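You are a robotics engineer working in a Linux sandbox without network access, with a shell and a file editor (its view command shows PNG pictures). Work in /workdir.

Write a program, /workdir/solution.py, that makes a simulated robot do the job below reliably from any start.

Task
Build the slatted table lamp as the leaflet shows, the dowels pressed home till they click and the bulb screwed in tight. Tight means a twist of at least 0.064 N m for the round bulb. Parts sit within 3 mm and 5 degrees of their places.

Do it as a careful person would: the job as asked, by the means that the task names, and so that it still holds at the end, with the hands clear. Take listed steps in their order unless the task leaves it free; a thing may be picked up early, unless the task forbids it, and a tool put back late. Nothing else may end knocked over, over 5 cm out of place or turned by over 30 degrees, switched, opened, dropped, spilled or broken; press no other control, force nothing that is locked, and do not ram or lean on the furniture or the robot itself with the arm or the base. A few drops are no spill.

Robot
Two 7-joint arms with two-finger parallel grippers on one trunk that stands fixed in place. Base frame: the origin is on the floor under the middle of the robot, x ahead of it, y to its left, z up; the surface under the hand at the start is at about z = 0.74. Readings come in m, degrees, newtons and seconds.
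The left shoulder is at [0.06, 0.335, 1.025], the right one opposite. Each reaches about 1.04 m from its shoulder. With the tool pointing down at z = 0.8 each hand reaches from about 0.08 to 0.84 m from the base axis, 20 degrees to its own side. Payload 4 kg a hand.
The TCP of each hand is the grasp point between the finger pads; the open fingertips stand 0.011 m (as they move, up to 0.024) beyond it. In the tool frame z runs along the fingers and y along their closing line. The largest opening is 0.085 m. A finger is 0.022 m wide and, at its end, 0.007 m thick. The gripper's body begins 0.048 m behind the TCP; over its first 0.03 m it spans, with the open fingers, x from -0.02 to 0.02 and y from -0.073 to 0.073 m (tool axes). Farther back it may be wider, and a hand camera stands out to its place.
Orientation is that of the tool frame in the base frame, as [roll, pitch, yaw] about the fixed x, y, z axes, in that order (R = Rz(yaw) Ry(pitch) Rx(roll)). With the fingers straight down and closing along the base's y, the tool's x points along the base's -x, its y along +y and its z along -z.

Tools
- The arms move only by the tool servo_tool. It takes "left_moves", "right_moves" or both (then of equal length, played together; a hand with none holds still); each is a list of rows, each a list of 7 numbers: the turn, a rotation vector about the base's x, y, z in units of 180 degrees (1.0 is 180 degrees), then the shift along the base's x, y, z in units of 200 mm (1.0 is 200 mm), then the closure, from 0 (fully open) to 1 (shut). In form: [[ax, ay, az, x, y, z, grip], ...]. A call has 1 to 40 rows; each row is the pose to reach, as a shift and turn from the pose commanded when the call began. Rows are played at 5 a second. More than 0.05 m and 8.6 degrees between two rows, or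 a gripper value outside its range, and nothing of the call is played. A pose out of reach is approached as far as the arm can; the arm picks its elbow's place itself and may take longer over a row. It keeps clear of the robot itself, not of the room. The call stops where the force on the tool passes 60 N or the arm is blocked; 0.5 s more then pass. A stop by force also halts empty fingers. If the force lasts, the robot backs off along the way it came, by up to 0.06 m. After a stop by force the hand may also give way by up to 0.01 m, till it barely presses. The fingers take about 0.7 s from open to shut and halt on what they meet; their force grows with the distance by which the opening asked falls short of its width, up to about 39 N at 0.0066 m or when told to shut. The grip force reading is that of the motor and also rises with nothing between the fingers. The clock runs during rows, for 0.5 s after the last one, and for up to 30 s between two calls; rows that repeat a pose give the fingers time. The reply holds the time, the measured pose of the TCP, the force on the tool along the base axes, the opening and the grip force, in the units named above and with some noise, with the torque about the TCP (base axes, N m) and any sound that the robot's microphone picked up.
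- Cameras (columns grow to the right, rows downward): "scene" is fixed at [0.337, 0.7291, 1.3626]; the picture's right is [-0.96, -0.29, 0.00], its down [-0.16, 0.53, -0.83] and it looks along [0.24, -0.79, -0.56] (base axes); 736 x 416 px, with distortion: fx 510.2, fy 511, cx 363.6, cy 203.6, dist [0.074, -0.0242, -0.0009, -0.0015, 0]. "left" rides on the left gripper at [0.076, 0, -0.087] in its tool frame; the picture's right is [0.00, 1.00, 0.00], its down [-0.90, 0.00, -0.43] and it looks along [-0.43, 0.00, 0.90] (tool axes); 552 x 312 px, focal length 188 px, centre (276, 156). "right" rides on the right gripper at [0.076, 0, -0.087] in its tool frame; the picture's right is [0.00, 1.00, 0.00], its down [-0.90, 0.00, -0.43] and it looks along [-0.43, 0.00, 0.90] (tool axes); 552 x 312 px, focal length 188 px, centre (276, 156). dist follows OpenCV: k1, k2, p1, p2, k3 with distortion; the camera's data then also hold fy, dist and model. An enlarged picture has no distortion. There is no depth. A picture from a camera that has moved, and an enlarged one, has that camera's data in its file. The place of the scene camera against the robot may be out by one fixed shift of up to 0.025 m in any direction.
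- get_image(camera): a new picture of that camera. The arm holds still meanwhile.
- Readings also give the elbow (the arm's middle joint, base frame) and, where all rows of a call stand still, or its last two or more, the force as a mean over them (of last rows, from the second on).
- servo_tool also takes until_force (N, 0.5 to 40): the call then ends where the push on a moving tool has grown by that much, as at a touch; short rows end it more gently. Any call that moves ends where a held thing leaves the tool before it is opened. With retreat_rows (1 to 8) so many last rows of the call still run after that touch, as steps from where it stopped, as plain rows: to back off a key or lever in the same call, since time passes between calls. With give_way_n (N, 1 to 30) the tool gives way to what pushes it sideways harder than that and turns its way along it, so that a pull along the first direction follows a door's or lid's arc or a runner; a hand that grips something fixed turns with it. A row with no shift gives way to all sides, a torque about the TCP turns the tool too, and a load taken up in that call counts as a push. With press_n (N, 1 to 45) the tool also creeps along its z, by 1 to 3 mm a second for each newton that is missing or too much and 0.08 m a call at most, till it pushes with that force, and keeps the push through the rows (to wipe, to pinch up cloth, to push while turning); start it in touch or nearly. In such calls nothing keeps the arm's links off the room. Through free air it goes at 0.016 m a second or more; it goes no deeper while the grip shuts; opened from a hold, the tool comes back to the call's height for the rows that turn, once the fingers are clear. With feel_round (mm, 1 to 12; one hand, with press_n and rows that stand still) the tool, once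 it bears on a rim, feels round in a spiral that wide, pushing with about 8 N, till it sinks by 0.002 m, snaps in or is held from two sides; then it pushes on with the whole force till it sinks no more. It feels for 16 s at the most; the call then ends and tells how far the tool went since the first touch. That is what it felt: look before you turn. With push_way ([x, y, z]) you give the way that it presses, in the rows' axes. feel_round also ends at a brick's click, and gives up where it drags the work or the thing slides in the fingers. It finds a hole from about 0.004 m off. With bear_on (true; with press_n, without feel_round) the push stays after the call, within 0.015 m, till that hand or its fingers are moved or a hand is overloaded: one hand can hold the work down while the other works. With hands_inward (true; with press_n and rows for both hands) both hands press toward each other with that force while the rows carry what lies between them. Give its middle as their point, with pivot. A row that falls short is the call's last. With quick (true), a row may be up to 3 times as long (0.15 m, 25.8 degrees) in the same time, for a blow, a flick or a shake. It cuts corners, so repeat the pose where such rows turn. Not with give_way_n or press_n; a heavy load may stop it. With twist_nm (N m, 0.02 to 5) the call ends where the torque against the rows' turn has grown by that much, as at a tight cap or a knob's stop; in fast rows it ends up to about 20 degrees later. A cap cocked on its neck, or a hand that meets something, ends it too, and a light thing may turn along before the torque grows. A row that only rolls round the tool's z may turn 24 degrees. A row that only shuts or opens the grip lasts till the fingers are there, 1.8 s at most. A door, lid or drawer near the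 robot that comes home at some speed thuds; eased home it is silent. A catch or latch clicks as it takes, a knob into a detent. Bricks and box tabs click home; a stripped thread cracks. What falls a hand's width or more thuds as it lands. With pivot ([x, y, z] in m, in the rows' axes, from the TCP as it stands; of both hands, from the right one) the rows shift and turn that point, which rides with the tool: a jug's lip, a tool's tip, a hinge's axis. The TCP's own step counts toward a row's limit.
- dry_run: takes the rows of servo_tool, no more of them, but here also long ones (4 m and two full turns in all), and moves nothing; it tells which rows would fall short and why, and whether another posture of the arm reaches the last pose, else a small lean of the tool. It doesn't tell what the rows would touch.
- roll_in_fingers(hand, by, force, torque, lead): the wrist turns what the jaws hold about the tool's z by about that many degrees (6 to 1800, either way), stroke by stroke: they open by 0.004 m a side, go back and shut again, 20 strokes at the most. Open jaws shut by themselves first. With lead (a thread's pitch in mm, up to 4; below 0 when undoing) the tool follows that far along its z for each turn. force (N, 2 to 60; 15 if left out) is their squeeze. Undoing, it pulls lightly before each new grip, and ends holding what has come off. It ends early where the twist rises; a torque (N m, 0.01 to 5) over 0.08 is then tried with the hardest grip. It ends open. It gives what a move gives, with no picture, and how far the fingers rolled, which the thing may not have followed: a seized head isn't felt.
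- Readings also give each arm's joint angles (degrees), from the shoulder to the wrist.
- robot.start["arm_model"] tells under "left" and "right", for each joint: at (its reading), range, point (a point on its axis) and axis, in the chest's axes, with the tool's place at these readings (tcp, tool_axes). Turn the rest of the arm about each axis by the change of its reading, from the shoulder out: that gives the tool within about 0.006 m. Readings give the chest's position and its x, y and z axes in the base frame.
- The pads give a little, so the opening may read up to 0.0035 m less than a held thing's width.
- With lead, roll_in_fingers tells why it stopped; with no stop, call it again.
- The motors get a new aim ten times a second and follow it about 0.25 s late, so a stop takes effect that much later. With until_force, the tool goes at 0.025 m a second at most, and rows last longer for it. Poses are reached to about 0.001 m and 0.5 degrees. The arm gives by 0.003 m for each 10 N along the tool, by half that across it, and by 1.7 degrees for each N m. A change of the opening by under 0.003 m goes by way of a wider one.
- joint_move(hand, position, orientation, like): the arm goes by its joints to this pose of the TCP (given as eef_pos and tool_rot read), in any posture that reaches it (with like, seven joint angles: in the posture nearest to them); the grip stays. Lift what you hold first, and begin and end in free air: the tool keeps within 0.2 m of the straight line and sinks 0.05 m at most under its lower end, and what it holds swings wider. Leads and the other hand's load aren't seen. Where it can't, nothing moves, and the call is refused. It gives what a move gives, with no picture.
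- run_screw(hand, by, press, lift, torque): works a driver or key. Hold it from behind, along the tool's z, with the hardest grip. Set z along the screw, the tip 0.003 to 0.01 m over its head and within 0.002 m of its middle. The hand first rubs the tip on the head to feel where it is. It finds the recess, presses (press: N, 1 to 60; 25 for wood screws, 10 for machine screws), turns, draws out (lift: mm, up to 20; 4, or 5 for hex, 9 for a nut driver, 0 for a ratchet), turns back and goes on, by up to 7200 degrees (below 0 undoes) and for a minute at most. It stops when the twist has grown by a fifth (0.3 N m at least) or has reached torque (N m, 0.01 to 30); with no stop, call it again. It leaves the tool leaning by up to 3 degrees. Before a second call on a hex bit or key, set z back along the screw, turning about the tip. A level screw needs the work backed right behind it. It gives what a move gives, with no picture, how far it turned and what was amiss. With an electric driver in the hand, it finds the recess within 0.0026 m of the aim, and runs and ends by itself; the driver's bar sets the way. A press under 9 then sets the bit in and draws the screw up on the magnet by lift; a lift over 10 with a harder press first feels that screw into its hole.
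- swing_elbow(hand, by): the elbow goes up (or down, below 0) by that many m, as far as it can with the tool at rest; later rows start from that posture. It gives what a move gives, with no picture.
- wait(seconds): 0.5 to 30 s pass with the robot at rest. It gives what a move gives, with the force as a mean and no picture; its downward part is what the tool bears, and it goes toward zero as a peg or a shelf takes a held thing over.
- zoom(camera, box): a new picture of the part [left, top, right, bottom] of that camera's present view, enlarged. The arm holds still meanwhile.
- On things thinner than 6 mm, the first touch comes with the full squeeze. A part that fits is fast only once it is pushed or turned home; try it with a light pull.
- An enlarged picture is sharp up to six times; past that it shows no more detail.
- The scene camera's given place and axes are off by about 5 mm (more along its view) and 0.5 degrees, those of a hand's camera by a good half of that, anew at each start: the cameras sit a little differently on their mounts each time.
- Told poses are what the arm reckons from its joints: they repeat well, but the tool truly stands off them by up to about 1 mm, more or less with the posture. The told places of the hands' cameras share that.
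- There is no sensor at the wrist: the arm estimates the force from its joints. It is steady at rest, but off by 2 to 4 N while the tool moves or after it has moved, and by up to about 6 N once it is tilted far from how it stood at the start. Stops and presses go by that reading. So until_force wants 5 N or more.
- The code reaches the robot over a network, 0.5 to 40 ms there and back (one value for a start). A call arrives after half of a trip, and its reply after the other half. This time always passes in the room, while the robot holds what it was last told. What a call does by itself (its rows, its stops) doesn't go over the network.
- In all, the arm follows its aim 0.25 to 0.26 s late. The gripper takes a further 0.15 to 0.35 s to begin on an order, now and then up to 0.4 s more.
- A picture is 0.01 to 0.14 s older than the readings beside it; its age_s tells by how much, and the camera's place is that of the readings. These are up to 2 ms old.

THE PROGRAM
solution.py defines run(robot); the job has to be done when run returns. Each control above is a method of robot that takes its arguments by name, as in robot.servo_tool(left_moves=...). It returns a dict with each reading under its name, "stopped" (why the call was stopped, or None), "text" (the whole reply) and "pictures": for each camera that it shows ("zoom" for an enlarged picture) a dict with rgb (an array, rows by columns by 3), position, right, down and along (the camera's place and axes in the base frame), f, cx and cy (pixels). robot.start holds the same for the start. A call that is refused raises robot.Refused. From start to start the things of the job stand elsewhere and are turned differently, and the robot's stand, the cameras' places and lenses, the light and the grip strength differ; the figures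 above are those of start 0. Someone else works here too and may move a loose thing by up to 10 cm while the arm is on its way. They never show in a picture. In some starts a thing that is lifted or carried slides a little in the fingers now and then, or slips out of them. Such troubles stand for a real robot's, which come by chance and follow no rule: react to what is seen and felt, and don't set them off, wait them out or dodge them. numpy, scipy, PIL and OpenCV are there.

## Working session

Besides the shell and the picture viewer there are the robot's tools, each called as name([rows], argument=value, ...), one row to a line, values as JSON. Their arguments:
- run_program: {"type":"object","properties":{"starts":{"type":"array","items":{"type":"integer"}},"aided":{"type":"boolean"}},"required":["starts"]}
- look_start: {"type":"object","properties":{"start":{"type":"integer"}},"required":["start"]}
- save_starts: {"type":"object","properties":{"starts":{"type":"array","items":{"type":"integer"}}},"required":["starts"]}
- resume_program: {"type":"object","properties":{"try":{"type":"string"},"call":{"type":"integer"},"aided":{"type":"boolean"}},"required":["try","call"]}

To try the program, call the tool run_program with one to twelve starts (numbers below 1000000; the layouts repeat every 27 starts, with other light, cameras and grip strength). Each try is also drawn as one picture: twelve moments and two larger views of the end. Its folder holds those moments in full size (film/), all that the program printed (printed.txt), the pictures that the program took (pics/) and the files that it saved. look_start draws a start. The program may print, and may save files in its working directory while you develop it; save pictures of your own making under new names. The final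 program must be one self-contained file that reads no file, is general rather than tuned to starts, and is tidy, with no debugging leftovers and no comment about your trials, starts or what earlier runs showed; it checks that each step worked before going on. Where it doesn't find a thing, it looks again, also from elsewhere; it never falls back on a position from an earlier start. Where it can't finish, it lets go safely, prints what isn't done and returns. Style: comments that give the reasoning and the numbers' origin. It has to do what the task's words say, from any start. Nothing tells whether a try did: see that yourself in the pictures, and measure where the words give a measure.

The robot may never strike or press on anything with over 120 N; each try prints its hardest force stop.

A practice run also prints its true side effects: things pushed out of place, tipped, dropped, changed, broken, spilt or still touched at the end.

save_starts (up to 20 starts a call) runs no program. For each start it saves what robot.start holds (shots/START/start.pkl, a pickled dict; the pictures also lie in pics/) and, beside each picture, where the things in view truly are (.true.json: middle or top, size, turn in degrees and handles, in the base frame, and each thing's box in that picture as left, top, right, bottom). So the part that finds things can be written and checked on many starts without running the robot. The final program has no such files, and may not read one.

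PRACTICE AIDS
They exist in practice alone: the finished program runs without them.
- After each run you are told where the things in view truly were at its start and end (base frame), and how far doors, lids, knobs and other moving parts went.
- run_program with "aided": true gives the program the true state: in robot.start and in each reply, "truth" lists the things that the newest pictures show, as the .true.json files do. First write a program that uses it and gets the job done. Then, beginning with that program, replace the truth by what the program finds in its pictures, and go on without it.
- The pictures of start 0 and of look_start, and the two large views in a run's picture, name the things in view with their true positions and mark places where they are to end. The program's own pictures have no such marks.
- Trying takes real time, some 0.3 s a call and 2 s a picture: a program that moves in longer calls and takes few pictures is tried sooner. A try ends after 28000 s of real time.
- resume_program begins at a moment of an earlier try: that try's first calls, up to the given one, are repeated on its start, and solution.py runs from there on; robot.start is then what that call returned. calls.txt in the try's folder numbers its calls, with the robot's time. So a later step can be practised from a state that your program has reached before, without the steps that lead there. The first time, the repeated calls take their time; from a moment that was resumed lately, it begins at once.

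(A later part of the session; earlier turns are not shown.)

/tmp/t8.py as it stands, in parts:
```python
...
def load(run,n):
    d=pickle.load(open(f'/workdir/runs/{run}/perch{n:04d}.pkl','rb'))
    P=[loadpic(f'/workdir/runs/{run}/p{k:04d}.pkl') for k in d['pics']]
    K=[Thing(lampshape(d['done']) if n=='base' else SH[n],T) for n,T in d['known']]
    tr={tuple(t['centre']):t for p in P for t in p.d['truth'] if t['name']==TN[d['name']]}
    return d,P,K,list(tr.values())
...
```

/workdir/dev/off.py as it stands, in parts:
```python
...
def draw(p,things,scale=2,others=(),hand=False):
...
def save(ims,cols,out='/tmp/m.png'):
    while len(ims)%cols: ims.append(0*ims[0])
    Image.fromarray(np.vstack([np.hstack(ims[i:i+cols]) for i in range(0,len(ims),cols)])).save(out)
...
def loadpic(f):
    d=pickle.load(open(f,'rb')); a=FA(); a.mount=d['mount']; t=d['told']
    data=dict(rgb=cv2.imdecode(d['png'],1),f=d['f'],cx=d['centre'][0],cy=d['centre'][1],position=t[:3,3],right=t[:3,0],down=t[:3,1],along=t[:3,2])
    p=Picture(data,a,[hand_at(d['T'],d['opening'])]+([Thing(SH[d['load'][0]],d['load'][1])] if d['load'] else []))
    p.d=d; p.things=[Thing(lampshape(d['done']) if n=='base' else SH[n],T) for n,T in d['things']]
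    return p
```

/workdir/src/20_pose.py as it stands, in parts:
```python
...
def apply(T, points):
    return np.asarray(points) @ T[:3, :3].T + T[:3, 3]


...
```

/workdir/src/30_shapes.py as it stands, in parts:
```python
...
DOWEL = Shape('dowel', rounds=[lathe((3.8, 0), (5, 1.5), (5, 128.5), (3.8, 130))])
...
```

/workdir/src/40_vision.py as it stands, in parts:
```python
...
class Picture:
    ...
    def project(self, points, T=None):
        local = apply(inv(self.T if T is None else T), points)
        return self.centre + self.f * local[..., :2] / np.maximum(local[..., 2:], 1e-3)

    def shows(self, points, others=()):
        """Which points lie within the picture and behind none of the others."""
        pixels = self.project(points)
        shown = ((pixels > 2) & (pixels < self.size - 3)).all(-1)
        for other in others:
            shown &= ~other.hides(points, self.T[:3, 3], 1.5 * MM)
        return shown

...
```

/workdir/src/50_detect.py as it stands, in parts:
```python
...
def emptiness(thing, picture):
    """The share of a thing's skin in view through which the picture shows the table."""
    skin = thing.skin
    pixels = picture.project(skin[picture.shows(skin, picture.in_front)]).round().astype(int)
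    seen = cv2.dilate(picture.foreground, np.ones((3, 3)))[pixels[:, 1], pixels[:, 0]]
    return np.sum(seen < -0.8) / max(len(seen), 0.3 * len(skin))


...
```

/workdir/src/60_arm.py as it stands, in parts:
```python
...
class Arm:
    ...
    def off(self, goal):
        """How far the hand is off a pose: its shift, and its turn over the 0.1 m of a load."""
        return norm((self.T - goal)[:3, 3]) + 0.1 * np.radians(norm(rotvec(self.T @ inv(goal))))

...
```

```bash
cd /workdir && awk '$1+0>=126 && $1+0<=190' runs/013_start67/log.txt | grep -v 'FIT fit_freely\|FIT seek_perched\|TEXT\|FIT <lambda>\|measure_load' | sed -e 's/  */ /g' | cut -c1-150 | head -90; grep -c 'does not enter' runs/01[23]_start*/log.txt | grep -v ':0'
```

```text
 126 302.0 FIT measure_lamp base share 0.94 n 209 moved [ 0.7 -0. 0. ] [0. 0. 0.] err [ 0.9 0.4 -0. ] yaw 0.5 tilt 0.0/0
 127 308.4 . l28u6 [407. 18. 898.1] [180. -10. -58.] F [ 1.9 -0.4 1.4] w10.1 j1 11 j2 31 j7 -6 
 128 308.4 FIT measure_lamp base share 0.96 n 180 moved [-0.3 -0.2 0. ] [0. 0. 0.1] err [ 0.7 0.2 -0. ] yaw 0.5 tilt 0.0/0
 129 310.0 . l4 [394.3 9.9 894.3] [-180. -10. -59.] F [1.8 0.3 2.2] w10.1 j1 13 j2 31 j7 -9 
 130 311.1 . l3 [394.4 10. 895.4] [180. -10. -58.] F [1.4 0.3 2.1] w10.1 j1 13 j2 31 j7 -9 
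 131 313.5 . l10u12 [394.5 8.3 887.9] [-180. -10. -58.] F [0.8 0.2 1.8] w10.1 j1 14 j2 31 j7 -10 STOP row 9 
 132 314.8 . l4 [395.5 8. 898.2] [-180. -10. -58.] F [2. 1.1 0.5] w10.1 j1 14 j2 30 j7 -9 
 133 316.6 . l6u6 [406.2 17.5 898.1] [-180. -10. -58.] F [ 2.1 -0.4 1.8] w10.1 j1 12 j2 31 j7 -6 
 134 316.6 FIT measure_lamp base share 0.97 n 181 moved [ 0.1 -0. 0. ] [ 0. 0. -0.] err [ 0.8 0.1 -0. ] yaw 0.5 tilt 0.0/0
 135 318.1 . l4 [394. 10.4 895. ] [-180. -12. -58.] F [ 2.7 -0.9 2.1] w10.1 j1 13 j2 30 j7 -9 
 136 320.3 . l9u12 [394.7 9.2 888.2] [-180. -12. -59.] F [ 1. -0.3 2.2] w10.1 j1 13 j2 31 j7 -9 STOP row 8 
 137 321.6 . l4 [395. 9.3 899.1] [-180. -12. -59.] F [ 0.4 -0.6 1.7] w10.1 j1 12 j2 30 j7 -8 
 138 323.1 . l5u6 [406.9 17.9 897.8] [-180. -12. -58.] F [ 0.8 -0.3 0.2] w10.1 j1 11 j2 30 j7 -6 
 139 323.1 FIT measure_lamp base share 0.95 n 183 moved [-0.1 -0.1 0. ] [ 0. 0. -0.] err [ 0.7 0.1 -0. ] yaw 0.5 tilt 0.0/0
 140 324.7 . l4 [395.4 11. 896.3] [-180. -13. -58.] F [ 2.4 -0.8 1.5] w10.1 j1 12 j2 29 j7 -8 
 141 327.0 . l10u12 [396.2 8.8 889.6] [-180. -13. -58.] F [1.4 0.1 2. ] w10.1 j1 13 j2 30 j7 -9 STOP row 9 
 142 328.3 . l4 [396. 8.7 899.1] [-180. -13. -58.] F [ 2.4 -0.9 0. ] w10.1 j1 12 j2 29 j7 -8 
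 143 329.9 . l5u6 [407.4 18.5 899. ] [-180. -13. -58.] F [ 1.2 -0.8 0.5] w10.1 j1 10 j2 30 j7 -6 
 144 329.9 FIT measure_lamp base share 0.94 n 187 moved [-0. 0.1 0. ] [ 0. 0. -0.] err [ 0.7 0.1 -0. ] yaw 0.5 tilt 0.0/0
 145 331.4 . l4 [392.1 10.2 896.1] [-180. -14. -59.] F [1. 0.4 1.2] w10.1 j1 12 j2 28 j7 -8 
 146 334.0 . l10u12 [392. 11.3 882.2] [-180. -14. -58.] F [3.7 0.2 3.6] w10.1 j1 13 j2 29 j7 -10 
 146 334.0 > press [392. 11.3 874.9]y-58
 147 336.5 . l10u20 [393. 9.5 873.6] [-180. -15. -58.] F [ 1.2 0.7 15. ] w10.1 j1 14 j2 30 j7 -11 heard: snap
 147 336.5 off [ 1. -1.8 6.7] [-0.3 -0.2 -0. ]
 148 337.6 . l3 [393.3 9.3 873.7] [-180. -14. -58.] F [2.8 0.3 3.9] w10.1 j1 14 j2 30 j7 -11 
 148 337.6 off [-0.7 1.6 -6.6] [ 0.1 0.2 -0. ]
 148 337.6 < press True cpu 0.0
 148 337.6 > release
 149 339.0 . l3 [392.6 9.3 873.2] [180. -14. -58.] F [ 2.1 -0.3 0.4] w16.8 j1 14 j2 31 j7 -10 
 150 340.5 . l5 [386.5 20. 921.7] [180. -14. -58.] F [1.7 0.2 0.1] w16.8 j1 8 j2 25 j7 -5 
 150 340.5 > lose dowel[396. 6. 814.]
 150 340.5 > inspect dowel
 151 341.9 . l4 [386.6 19.6 926.7] [180. -14. -58.] F [ 1. 0.6 -0.1] w16.8 j1 8 j2 25 j7 -4 
 152 343.6 . l6 [395.9 8.1 940.7] [-180. 0. -58.] F [1. 1.8 1.6] w16.8 j1 18 j2 33 j7 -6 
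 153 343.6 FIT inspect base share 0.99 n 162 moved [-0.2 0.3 0. ] [0. 0. 0.1] err [ 0.4 0.4 -0. ] yaw 0.6 tilt 0.0/0
 153 343.6 FIT inspect dowel share 1.00 n 56 moved [-0.2 -0.4 -0. ] [ 0.4 -0. 0. ] err [ 0.5 -0.1 -0. ] tilt 0.4/1
 153 343.6 < inspect -0.0000 cpu 0.1
 153 343.6 ===== STEP 2 dowel
 153 343.6 > inspect dowel
 154 346.1 . l9 [ 501.7 -109.4 939.2] [180. 0. -58.] F [ 1.4 -0.8 -0.4] w16.8 j1 31 j2 53 j7 -1 
 155 346.1 FIT inspect base share 0.75 n 213 moved [ 0.3 -0.2 0. ] [0. 0. 0.] err [ 0.8 0.2 -0. ] yaw 0.6 tilt 0.0/0
 155 346.1 FIT inspect dowel share 0.18 n 56 moved [ 0.5 0.1 -0. ] [0. 0.4 0. ] err [129.1 -28.6 -0. ] tilt 0.4/1
 156 353.2 . l32 [ 501. -109.7 940.1] [-180. -0. 160.] F [1.3 1. 1.3] w16.8 j1 25 j2 59 j7 132 
 157 353.2 FIT inspect base share 0.96 n 164 moved [-0.5 -0.3 0. ] [ 0. 0. -0.1] err [ 0.3 -0.1 -0. ] yaw 0.5 tilt 0.0/0
 157 353.2 FIT inspect dowel share 0.11 n 57 moved [ 0.2 -0.8 -0. ] [0.2 0.1 0. ] err [128.1 -29.8 -0. ] tilt 0.2/1
 157 353.2 FIT measure_lamp base share 0.96 n 170 moved [ 0. -0. 0.] [0. 0. 0.] err [ 0.3 -0.1 -0. ] yaw 0.5 tilt 0.0/0
 157 353.2 > bring dowel
 157 353.2 > seek_strays
 157 353.2 > pick left dowel at [771.2 330. 811. ] grip [ 0.6 2.2 123.9] lean 10/10 yaw -15/-59 spare 14
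 158 362.1 . l40 [752.1 334.9 967.9] [180. -10. -15.] F [ 1.3 -0.2 1. ] w16.8 j1 -11 j2 54 j7 7 
 159 363.2 . l3 [752.2 334.6 968.6] [180. -10. -15.] F [ 1.6 -0.2 1.4] w16.8 j1 -11 j2 54 j7 7 
 160 363.2 DISC 1 wanted 1 pics 0.5s:
 161 365.4 . l3 [752.2 334.6 968.6] [-180. -10. -15.] F [1.4 0.6 1.4] w24.1 j1 -11 j2 54 j7 6 
 162 365.4 FIT measure dowel share 0.91 n 55 moved [-0.7 -0.2 0. ] [0. 0. 0.] err [ 0.5 -0.3 -0. ] tilt 0.0/0
 163 368.6 . l13u6 [760.4 333. 919. ] [180. -10. -15.] F [0.6 0.3 2.1] w23.5 j1 -11 j2 57 j7 6 
 164 369.7 . l3 [759.4 332.8 919.2] [180. -10. -15.] F [ 0.8 -0.9 1.6] w24.1 j1 -11 j2 56 j7 6 
 165 369.7 FIT measure dowel share 0.95 n 55 moved [0.1 0.1 0. ] [0. 0. 0.] err [ 0.6 -0.1 -0. ] tilt 0.0/0
 166 373.0 . l13u6 [768.4 330.3 869.4] [180. -10. -15.] F [ 1.3 -1.2 0.7] w23.5 j1 -11 j2 60 j7 5 
 167 374.5 . l3 [768.4 330.2 869.6] [180. -10. -15.] F [ 1.1 -1. 1. ] w10.1 j1 -11 j2 60 j7 5 
 168 376.1 . l5 [769.1 330.1 899.9] [180. -10. -15.] F [ 0.8 -1.5 0.8] w10.1 j1 -10 j2 59 j7 6 
 168 376.1 > insert dowel [ 65. -45. 10.]y60 0.0000
 169 378.2 . l8 [ 767.8 330.4 1023.4] [-180. -11. -15.] F [0.3 0.4 1.1] w10.1 j1 -7 j2 56 j7 10 
 169 378.2 INJECTED DROP dowel
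 172 384.1 . l3 [ 660.5 330. 1024. ] [-180. -11. -15.] F [1.3 0.2 1.1] w0.0 j1 -18 j2 38 j7 3 
 172 384.1 !! Trouble the dowel slipped out of the fingers
 172 384.1 > recover
 173 385.7 . l3 [ 660.5 329.9 1024. ] [-180. -11. -15.] F [1.3 0.5 0.9] w16.8 j1 -18 j2 38 j7 3 
 173 385.7 > lose dowel[664. 329. 965.]
 174 387.0 . l4 [ 657. 330.7 1044. ] [-180. -11. -15.] F [1.5 0.9 1.1] w16.8 j1 -18 j2 36 j7 4 
 174 387.0 > seek_strays
 175 389.0 . l7 [ 583.5 329.6 1021.2] [-180. -10. -0.] F [ 0.3 -1.2 0.7] w16.8 j1 -19 j2 26 j7 -12 
 176 389.0 > lose long slat[710. -11. 751.]
 176 389.0 > lose bulb[617. 391. 776.]
 176 389.0 DISC 4 wanted 1 pics 2.2s: dowel[607 335 745]
 177 393.6 . l9 [ 582.9 479.6 1020.6] [180. -10. 0.] F [ 2.1 -0.7 0.5] w16.8 j1 -36 j2 30 j7 6 
 178 393.6 DISC 3 wanted 2 pics 2.4s: dowel[706 12 745]
 179 398.1 . l7 [ 557.3 390.1 1025.1] [180. -6. 0.] F [1.4 0.4 0.2] w16.8 j1 -26 j2 26 j7 -4 
 180 398.1 > lose tube shade[617. 109. 792.]
 180 398.1 DISC 3 wanted 1 pics 2.3s:
 181 402.9 . l9 [ 557.2 540.8 1025.3] [180. -6. 0.] F [ 2.5 -0.2 0.5] w16.8 j1 -41 j2 32 j7 13 
 182 402.9 DISC 3 wanted 2 pics 2.4s:
 183 408.7 . l14 [ 557.4 240.3 1025.6] [180. -6. 0.] F [ 0. 0.1 -0.1] w16.8 j1 -8 j2 27 j7 -23 
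 184 408.7 DISC 3 wanted 3 pics 2.5s:
 185 416.4 . l23 [ 477.4 421.2 1033.2] [-180. -0. -90.] F [2.1 0.3 0.5] w16.8 j1 -49 j2 26 j7 83 
 186 416.4 DISC 3 wanted 4 pics 3.0s:
 187 422.0 . l10 [ 660.5 419. 1037. ] [-162. 0. -90.] F [1.3 0.1 0.8] w16.8 j1 -36 j2 38 j7 78 
 188 422.0 DISC 3 wanted 5 pics 3.3s:
 188 422.0 PERCH bulb 2.5s none
 189 433.7 . l24 [ 557.2 108.2 1025.1] [-180. -6. 0.] F [0.7 0. 0. ] w16.8 j1 10 j2 32 j7 -37 
 190 433.7 > lose frame[ 737. -209. 749.]
runs/012_start55/log.txt:10
```

```bash
cd /workdir && cat > /tmp/f.py <<'E'
exec(open('/workdir/dev/off.py').read())
ims=[]
for a in sys.argv[1:]:
    run,n=a.split(':'); p=loadpic(f'/workdir/runs/{run}/p{int(n):04d}.pkl')
    print(a,[(t.name,round(emptiness(t,p),2)) for t in p.things if emptiness(t,p)>0.05])
    ims+=[draw(p,p.things,1.5),cv2.resize(np.uint8(np.dstack([p.foreground]*3)*127+128),None,fx=1.5,fy=1.5)]
save(ims,2)
E
python3 /tmp/f.py 013_start67:176 013_start67:180 013_start67:190
```

```text
013_start67:176 [('frame', np.float64(0.17)), ('tube shade', np.float64(0.07)), ('long slat', np.float64(0.35)), ('bulb', np.float64(0.49))]
013_start67:180 [('base', np.float64(0.13)), ('tube shade', np.float64(0.37)), ('long slat', np.float64(0.06)), ('long slat', np.float64(0.05))]
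013_start67:190 [('frame', np.float64(0.43)), ('long slat', np.float64(0.06)), ('long slat', np.float64(0.11)), ('long slat', np.float64(0.16)), ('dowel', np.float64(0.09))]
```

View /tmp/m.png

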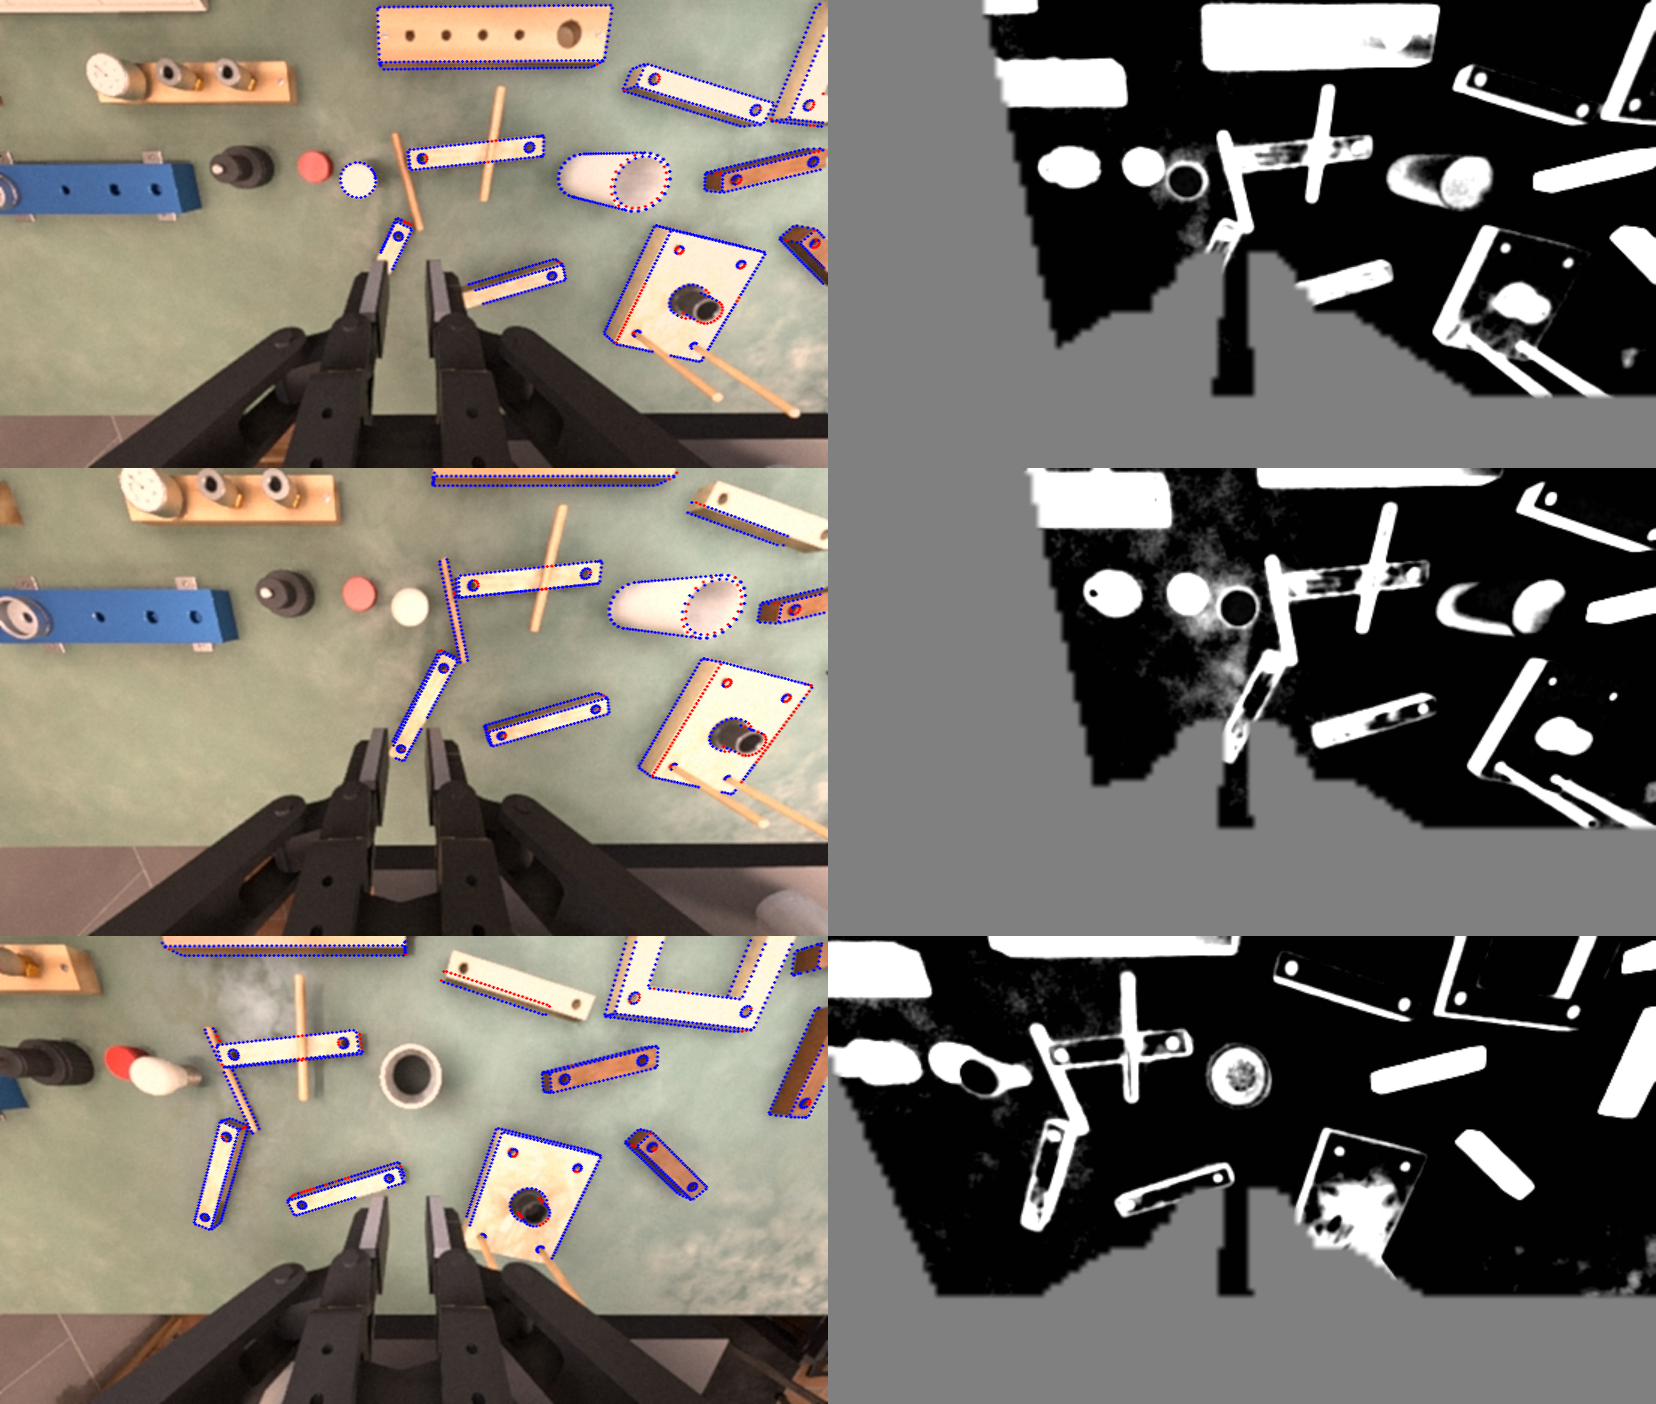

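```bash
cd /workdir && cat > /tmp/g.py <<'E'
exec(open('/workdir/dev/off.py').read())
import random
random.seed(0)
for run in sorted(glob.glob('/workdir/runs/01[23]_start*')):
    fs=sorted(glob.glob(run+'/p0*.pkl')); random.shuffle(fs); out=[]; n=0
    for f in fs:
        d=pickle.load(open(f,'rb'))
        if d['f']>190 or len(d['things'])<5: continue
        p=loadpic(f); n+=1
        fg=p.foreground
        m=np.zeros(fg.shape,np.uint8)
        for t in p.things:
            if t.shape is DOWEL: continue
            for c in t.shape.solids:
                c=apply(t.T,c)
                if p.shows(c).all(): cv2.fillConvexPoly(m,cv2.convexHull(np.int32(p.project(c).round())),1)
        core=(cv2.erode(m,np.ones((5,5)))>0)&(fg!=0); tab=(cv2.dilate(m,np.ones((7,7)))==0)&(cv2.erode(np.uint8(fg<-0.5),np.ones((3,3)))>0)
        R=cv2.GaussianBlur(p.rgb,(0,0),0.8); mx=R.max(2); logs=np.log(R+8); b=logs.mean(2); b-=np.percentile(b[tab],40)
        bad=core&(fg<-0.8)
        if core.sum()>300: out.append((bad.sum()/core.sum(),(bad&(R[...,0]<235)).sum()/core.sum(),(bad&(R[...,0]<220)).sum()/core.sum(),(R[...,0][tab]>220).mean(),(R[...,0][tab]>235).mean(),np.median(R[...,0][tab])))
        if n>=14: break
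    o=np.array(out); print(run[-11:],'max',o.max(0).round(3),'mean',o.mean(0).round(3)[:3])
E
python3 /tmp/g.py
```

```text
012_start12 max [  0.001   0.001   0.001   0.      0.    145.573] mean [0. 0. 0.]
012_start13 max [  0.      0.      0.      0.      0.    137.591] mean [0. 0. 0.]
/012_start3 max [  0.008   0.008   0.008   0.      0.    140.64 ] mean [0.001 0.001 0.001]Traceback (most recent call last):
  File "/tmp/g.py", line 22, in <module>
    o=np.array(out); print(run[-11:],'max',o.max(0).round(3),'mean',o.mean(0).round(3)[:3])
                                           ~~~~~^^^
    return umr_maximum(a, axis, None, out, keepdims, initial, where)
ValueError: zero-size array to reduction operation maximum which has no identity
```

```bash
cd /workdir && sed -i 's/    o=np.array(out); print/    if not out: continue\n    o=np.array(out); print/' /tmp/g.py && python3 /tmp/g.py
```

```text
012_start12 max [  0.001   0.001   0.001   0.      0.    145.573] mean [0. 0. 0.]
012_start13 max [  0.      0.      0.      0.      0.    137.591] mean [0. 0. 0.]
/012_start3 max [  0.008   0.008   0.008   0.      0.    140.64 ] mean [0.001 0.001 0.001]
012_start54 max [  0.001   0.001   0.001   0.      0.    162.118] mean [0. 0. 0.]
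012_start55 max [  0.      0.      0.      0.      0.    136.448] mean [0. 0. 0.]
012_start56 max [  0.007   0.007   0.007   0.      0.    146.247] mean [0.001 0.001 0.001]
012_start58 max [  0.557   0.557   0.557   0.      0.    152.379] mean [0.04 0.04 0.04]
012_start60 max [  0.055   0.055   0.055   0.      0.    163.454] mean [0.004 0.004 0.004]
012_start62 max [  0.002   0.002   0.002   0.      0.    142.609] mean [0. 0. 0.]
012_start64 max [  0.004   0.004   0.004   0.001   0.    163.12 ] mean [0. 0. 0.]
/013_start3 max [  0.      0.      0.      0.      0.    138.546] mean [0. 0. 0.]
/013_start5 max [  0.004   0.004   0.004   0.      0.    148.547] mean [0.001 0.001 0.001]
013_start54 max [  0.006   0.006   0.006   0.      0.    136.499] mean [0.001 0.001 0.001]
013_start55 max [  0.001   0.001   0.001   0.      0.    159.428] mean [0. 0. 0.]
013_start56 max [  0.007   0.007   0.007   0.      0.    146.247] mean [0.002 0.002 0.002]
013_start60 max [  0.005   0.005   0.005   0.      0.    171.205] mean [0.001 0.001 0.001]
013_start61 max [  0.019   0.019   0.019   0.      0.    128.009] mean [0.003 0.003 0.003]
013_start62 max [  0.003   0.003   0.003   0.      0.    145.119] mean [0. 0. 0.]
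013_start63 max [  0.002   0.002   0.002   0.      0.    143.685] mean [0. 0. 0.]
013_start65 max [  0.     0.     0.     0.     0.   148.91] mean [0. 0. 0.]
013_start66 max [  0.005   0.005   0.005   0.      0.    133.576] mean [0. 0. 0.]
013_start67 max [  0.502   0.005   0.005   0.042   0.03  170.734] mean [0.038 0.    0.   ]
```

```bash
cd /workdir && n=$(grep -m1 -n 'did not come down' runs/013_start5/log.txt | cut -d: -f1); sed -n "$((n-42)),$((n+3))p" runs/013_start5/log.txt | grep -v 'TEXT' | sed -e 's/  */ /g' | cut -c1-170; echo; grep '!!\|=====' runs/013_start66/log.txt | sed -e 's/  */ /g' | cut -c1-100 | tail -14
```

```text
 200 435.6 . l23 [ 400.4 520.2 1029.5] [-180. 0. 0.] F [-0.8 -1.2 1.7] w46.8 j1 -40 j2 13 j7 26 
 201 443.4 . r36 [368. 111.3 922. ] [180. -0. 163.] F [-1.4 0. -0.8] w43.6 j1 25 j2 53 j7 74 
 202 445.1 . r3 [368. 111.3 922.1] [180. -0. 163.] F [-1.6 0. -0.8] w0.0 j1 25 j2 53 j7 74 
 203 445.1 FIT measure bulb share 0.68 n 72 moved [-2.3 -1.6 0. ] [ 0. -0. -7.8] err [ 0.3 -0.4 -0.3] tilt 82.0/82
 203 445.1 !! Trouble the bulb lies otherwise than planned for
 203 445.1 > recover
 204 446.5 . r4 [367.2 111.2 942.9] [180. -0. 163.] F [-0.1 0. -0.9] w0.0 j1 25 j2 51 j7 75 
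 204 446.5 > bring bulb
 204 446.5 > seek_strays
 204 446.5 > relocate bulb[381. 163. 758.]
 204 446.5 > shove bulb[381. 163. 758.]
 205 451.1 . r5 [358.5 111.8 924.7] [180. 0. 155.] F [ 0. -0.8 -0.4] w0.0 j1 26 j2 51 j7 67 
 206 452.2 . r3 [358.6 111.8 924.7] [180. -0. 155.] F [ 0.1 -1.1 -0.3] w0.0 j1 26 j2 51 j7 67 
 207 452.2 FIT measure bulb share 0.68 n 72 moved [-0.1 -0.5 0. ] [ 0. -0. -0.1] err [ 0.2 -0.9 -0.3] tilt 82.0/82
 208 459.4 . r33u6 [357.5 111.7 769.5] [180. -0. 155.] F [-0.4 -0.5 -1.1] w0.0 j1 28 j2 62 j7 59 
 209 464.8 . r24u12 [402.2 207.8 769.8] [180. 0. 155.] F [-1.6 -0.9 -1. ] w0.0 j1 38 j2 71 j7 70 
 210 466.1 . r4 [400.1 202.2 769.9] [180. 0. 155.] F [ 0. 0. -1.] w0.0 j1 37 j2 70 j7 70 
 211 467.6 . r5 [399.2 202.1 820.2] [180. 0. 155.] F [-1.3 -0.2 -0.8] w0.0 j1 38 j2 66 j7 71 
 211 467.6 > bring bulb
 211 467.6 > seek_strays
 211 467.6 > relocate bulb[423. 253. 758.]
 211 467.6 > pick left bulb at [423. 252.9 757.7] grip [-7. -0. 56.9] lean 45/37 yaw 65/-0 spare 14
 212 469.6 . r7 [399.3 202.1 925.4] [180. 0. 155.] F [-1.1 -0.3 -0.6] w0.0 j1 39 j2 60 j7 76 
 213 477.1 . r35 [ 400.3 -519.4 1029.6] [-180. 0. -0.] F [-0.2 -1.3 -1. ] w0.0 j1 -59 j2 16 j7 19 
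 214 482.9 . l26 [460.7 335. 923.6] [-180. 45. 65.] F [-2. -1. 1.5] w46.8 j1 -26 j2 43 j7 -36 
 216 484.5 . l3 [460.7 335. 923.6] [-180. 45. 65.] F [-1.5 -0.3 1.1] w53.6 j1 -26 j2 43 j7 -36 
 217 484.5 FIT measure bulb share 0.86 n 56 moved [-1.8 0.8 0. ] [ 0. -0. 1.4] err [-0.8 -0.3 -0.3] tilt 82.0/81
 218 490.7 . l28u6 [442.9 304.2 803. ] [-180. 45. 67.] F [-0.6 -0.4 1.1] w53.6 j1 -25 j2 52 j7 -29 
 219 490.7 FIT measure bulb share 0.88 n 26 moved [-0.4 -1.4 0. ] [-0. -0. 1.2] err [-1.2 -1.8 -0.3] tilt 82.0/81
 220 493.9 . l13u6 [428.4 270.9 767.6] [-180. 45. 68.] F [-0.8 0.7 1.9] w53.6 j1 -24 j2 55 j7 -27 
 221 495.5 . l3 [428.5 271. 767.8] [-180. 45. 68.] F [-1.3 0.4 1.4] w39.6 j1 -24 j2 55 j7 -27 
 222 497.0 . l5 [428.5 270.7 797.7] [-180. 45. 68.] F [-0.5 0. -1.4] w39.6 j1 -24 j2 51 j7 -29 
 222 497.0 > put_down [420. 340. 740.]y0
 223 499.1 . l8 [428.5 270.7 928. ] [-180. 45. 68.] F [-0.7 -0.3 0.2] w39.6 j1 -24 j2 37 j7 -38 
 224 505.9 . l31 [412.6 339.9 956.4] [-180. -37. -0.] F [-0.9 0.8 1.8] w39.6 j1 -17 j2 -5 j7 53 
 226 505.9 FIT measure_load bulb share 0.90 n 20 moved [0.2 0.2 0.2] [-0. 0. 0.] err [-1.2 0.1 -2.3] tilt 0.1/1
 226 505.9 FIT measure_load bulb share 0.85 n 20 moved [0. 0. 2.1] [-0. -0.1 0. ] err [-1.4 -0. -0.4] tilt 0.1/1
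 226 505.9 FIT measure_load bulb share 0.85 n 20 moved [-0. 0. 2.1] [-0. 0.1 0. ] err [-1.4 -0. -0.4] tilt 0.2/1
 226 505.9 FIT measure_load bulb share 0.85 n 20 moved [-0. -0.2 2.1] [-0.8 0.1 0. ] err [-1.4 -0.3 -0.4] tilt 0.7/1
 227 507.6 . l28u6 [413.4 339.2 945.4] [-180. -37. -0.] F [-1.5 0. 2.8] w39.6 j1 -64 j2 -3 j7 96 
 227 507.6 off [ 0.6 -0.6 118.8] [ 0.1 0.1 -0.2]
 228 510.0 . l3 [413.4 339.5 984.6] [180. -37. -0.] F [-0.8 0.2 0.4] w39.6 j1 -68 j2 -15 j7 67 
 228 510.0 !! Trouble the bulb did not come down to the table
 228 510.0 > recover
 228 510.0 > put_down [407.3 219.3 752.7]y68
 229 517.1 . l31 [427.8 270.4 928.5] [180. 45. 68.] F [0.5 0.4 1.3] w39.6 j1 -42 j2 42 j7 -54 

 74 200.8 ===== STEP 0 dowel
 88 224.5 !! Trouble the dowel slipped out of the fingers
 116 270.9 ===== STEP 1 dowel
 157 335.4 ===== STEP 2 dowel
 170 357.8 !! Trouble the dowel slipped out of the fingers
 252 510.8 !! Trouble the fingers missed the dowel
 255 514.3 !! Trouble something has been moved
 299 592.8 !! Trouble the dowel slipped out of the fingers
```

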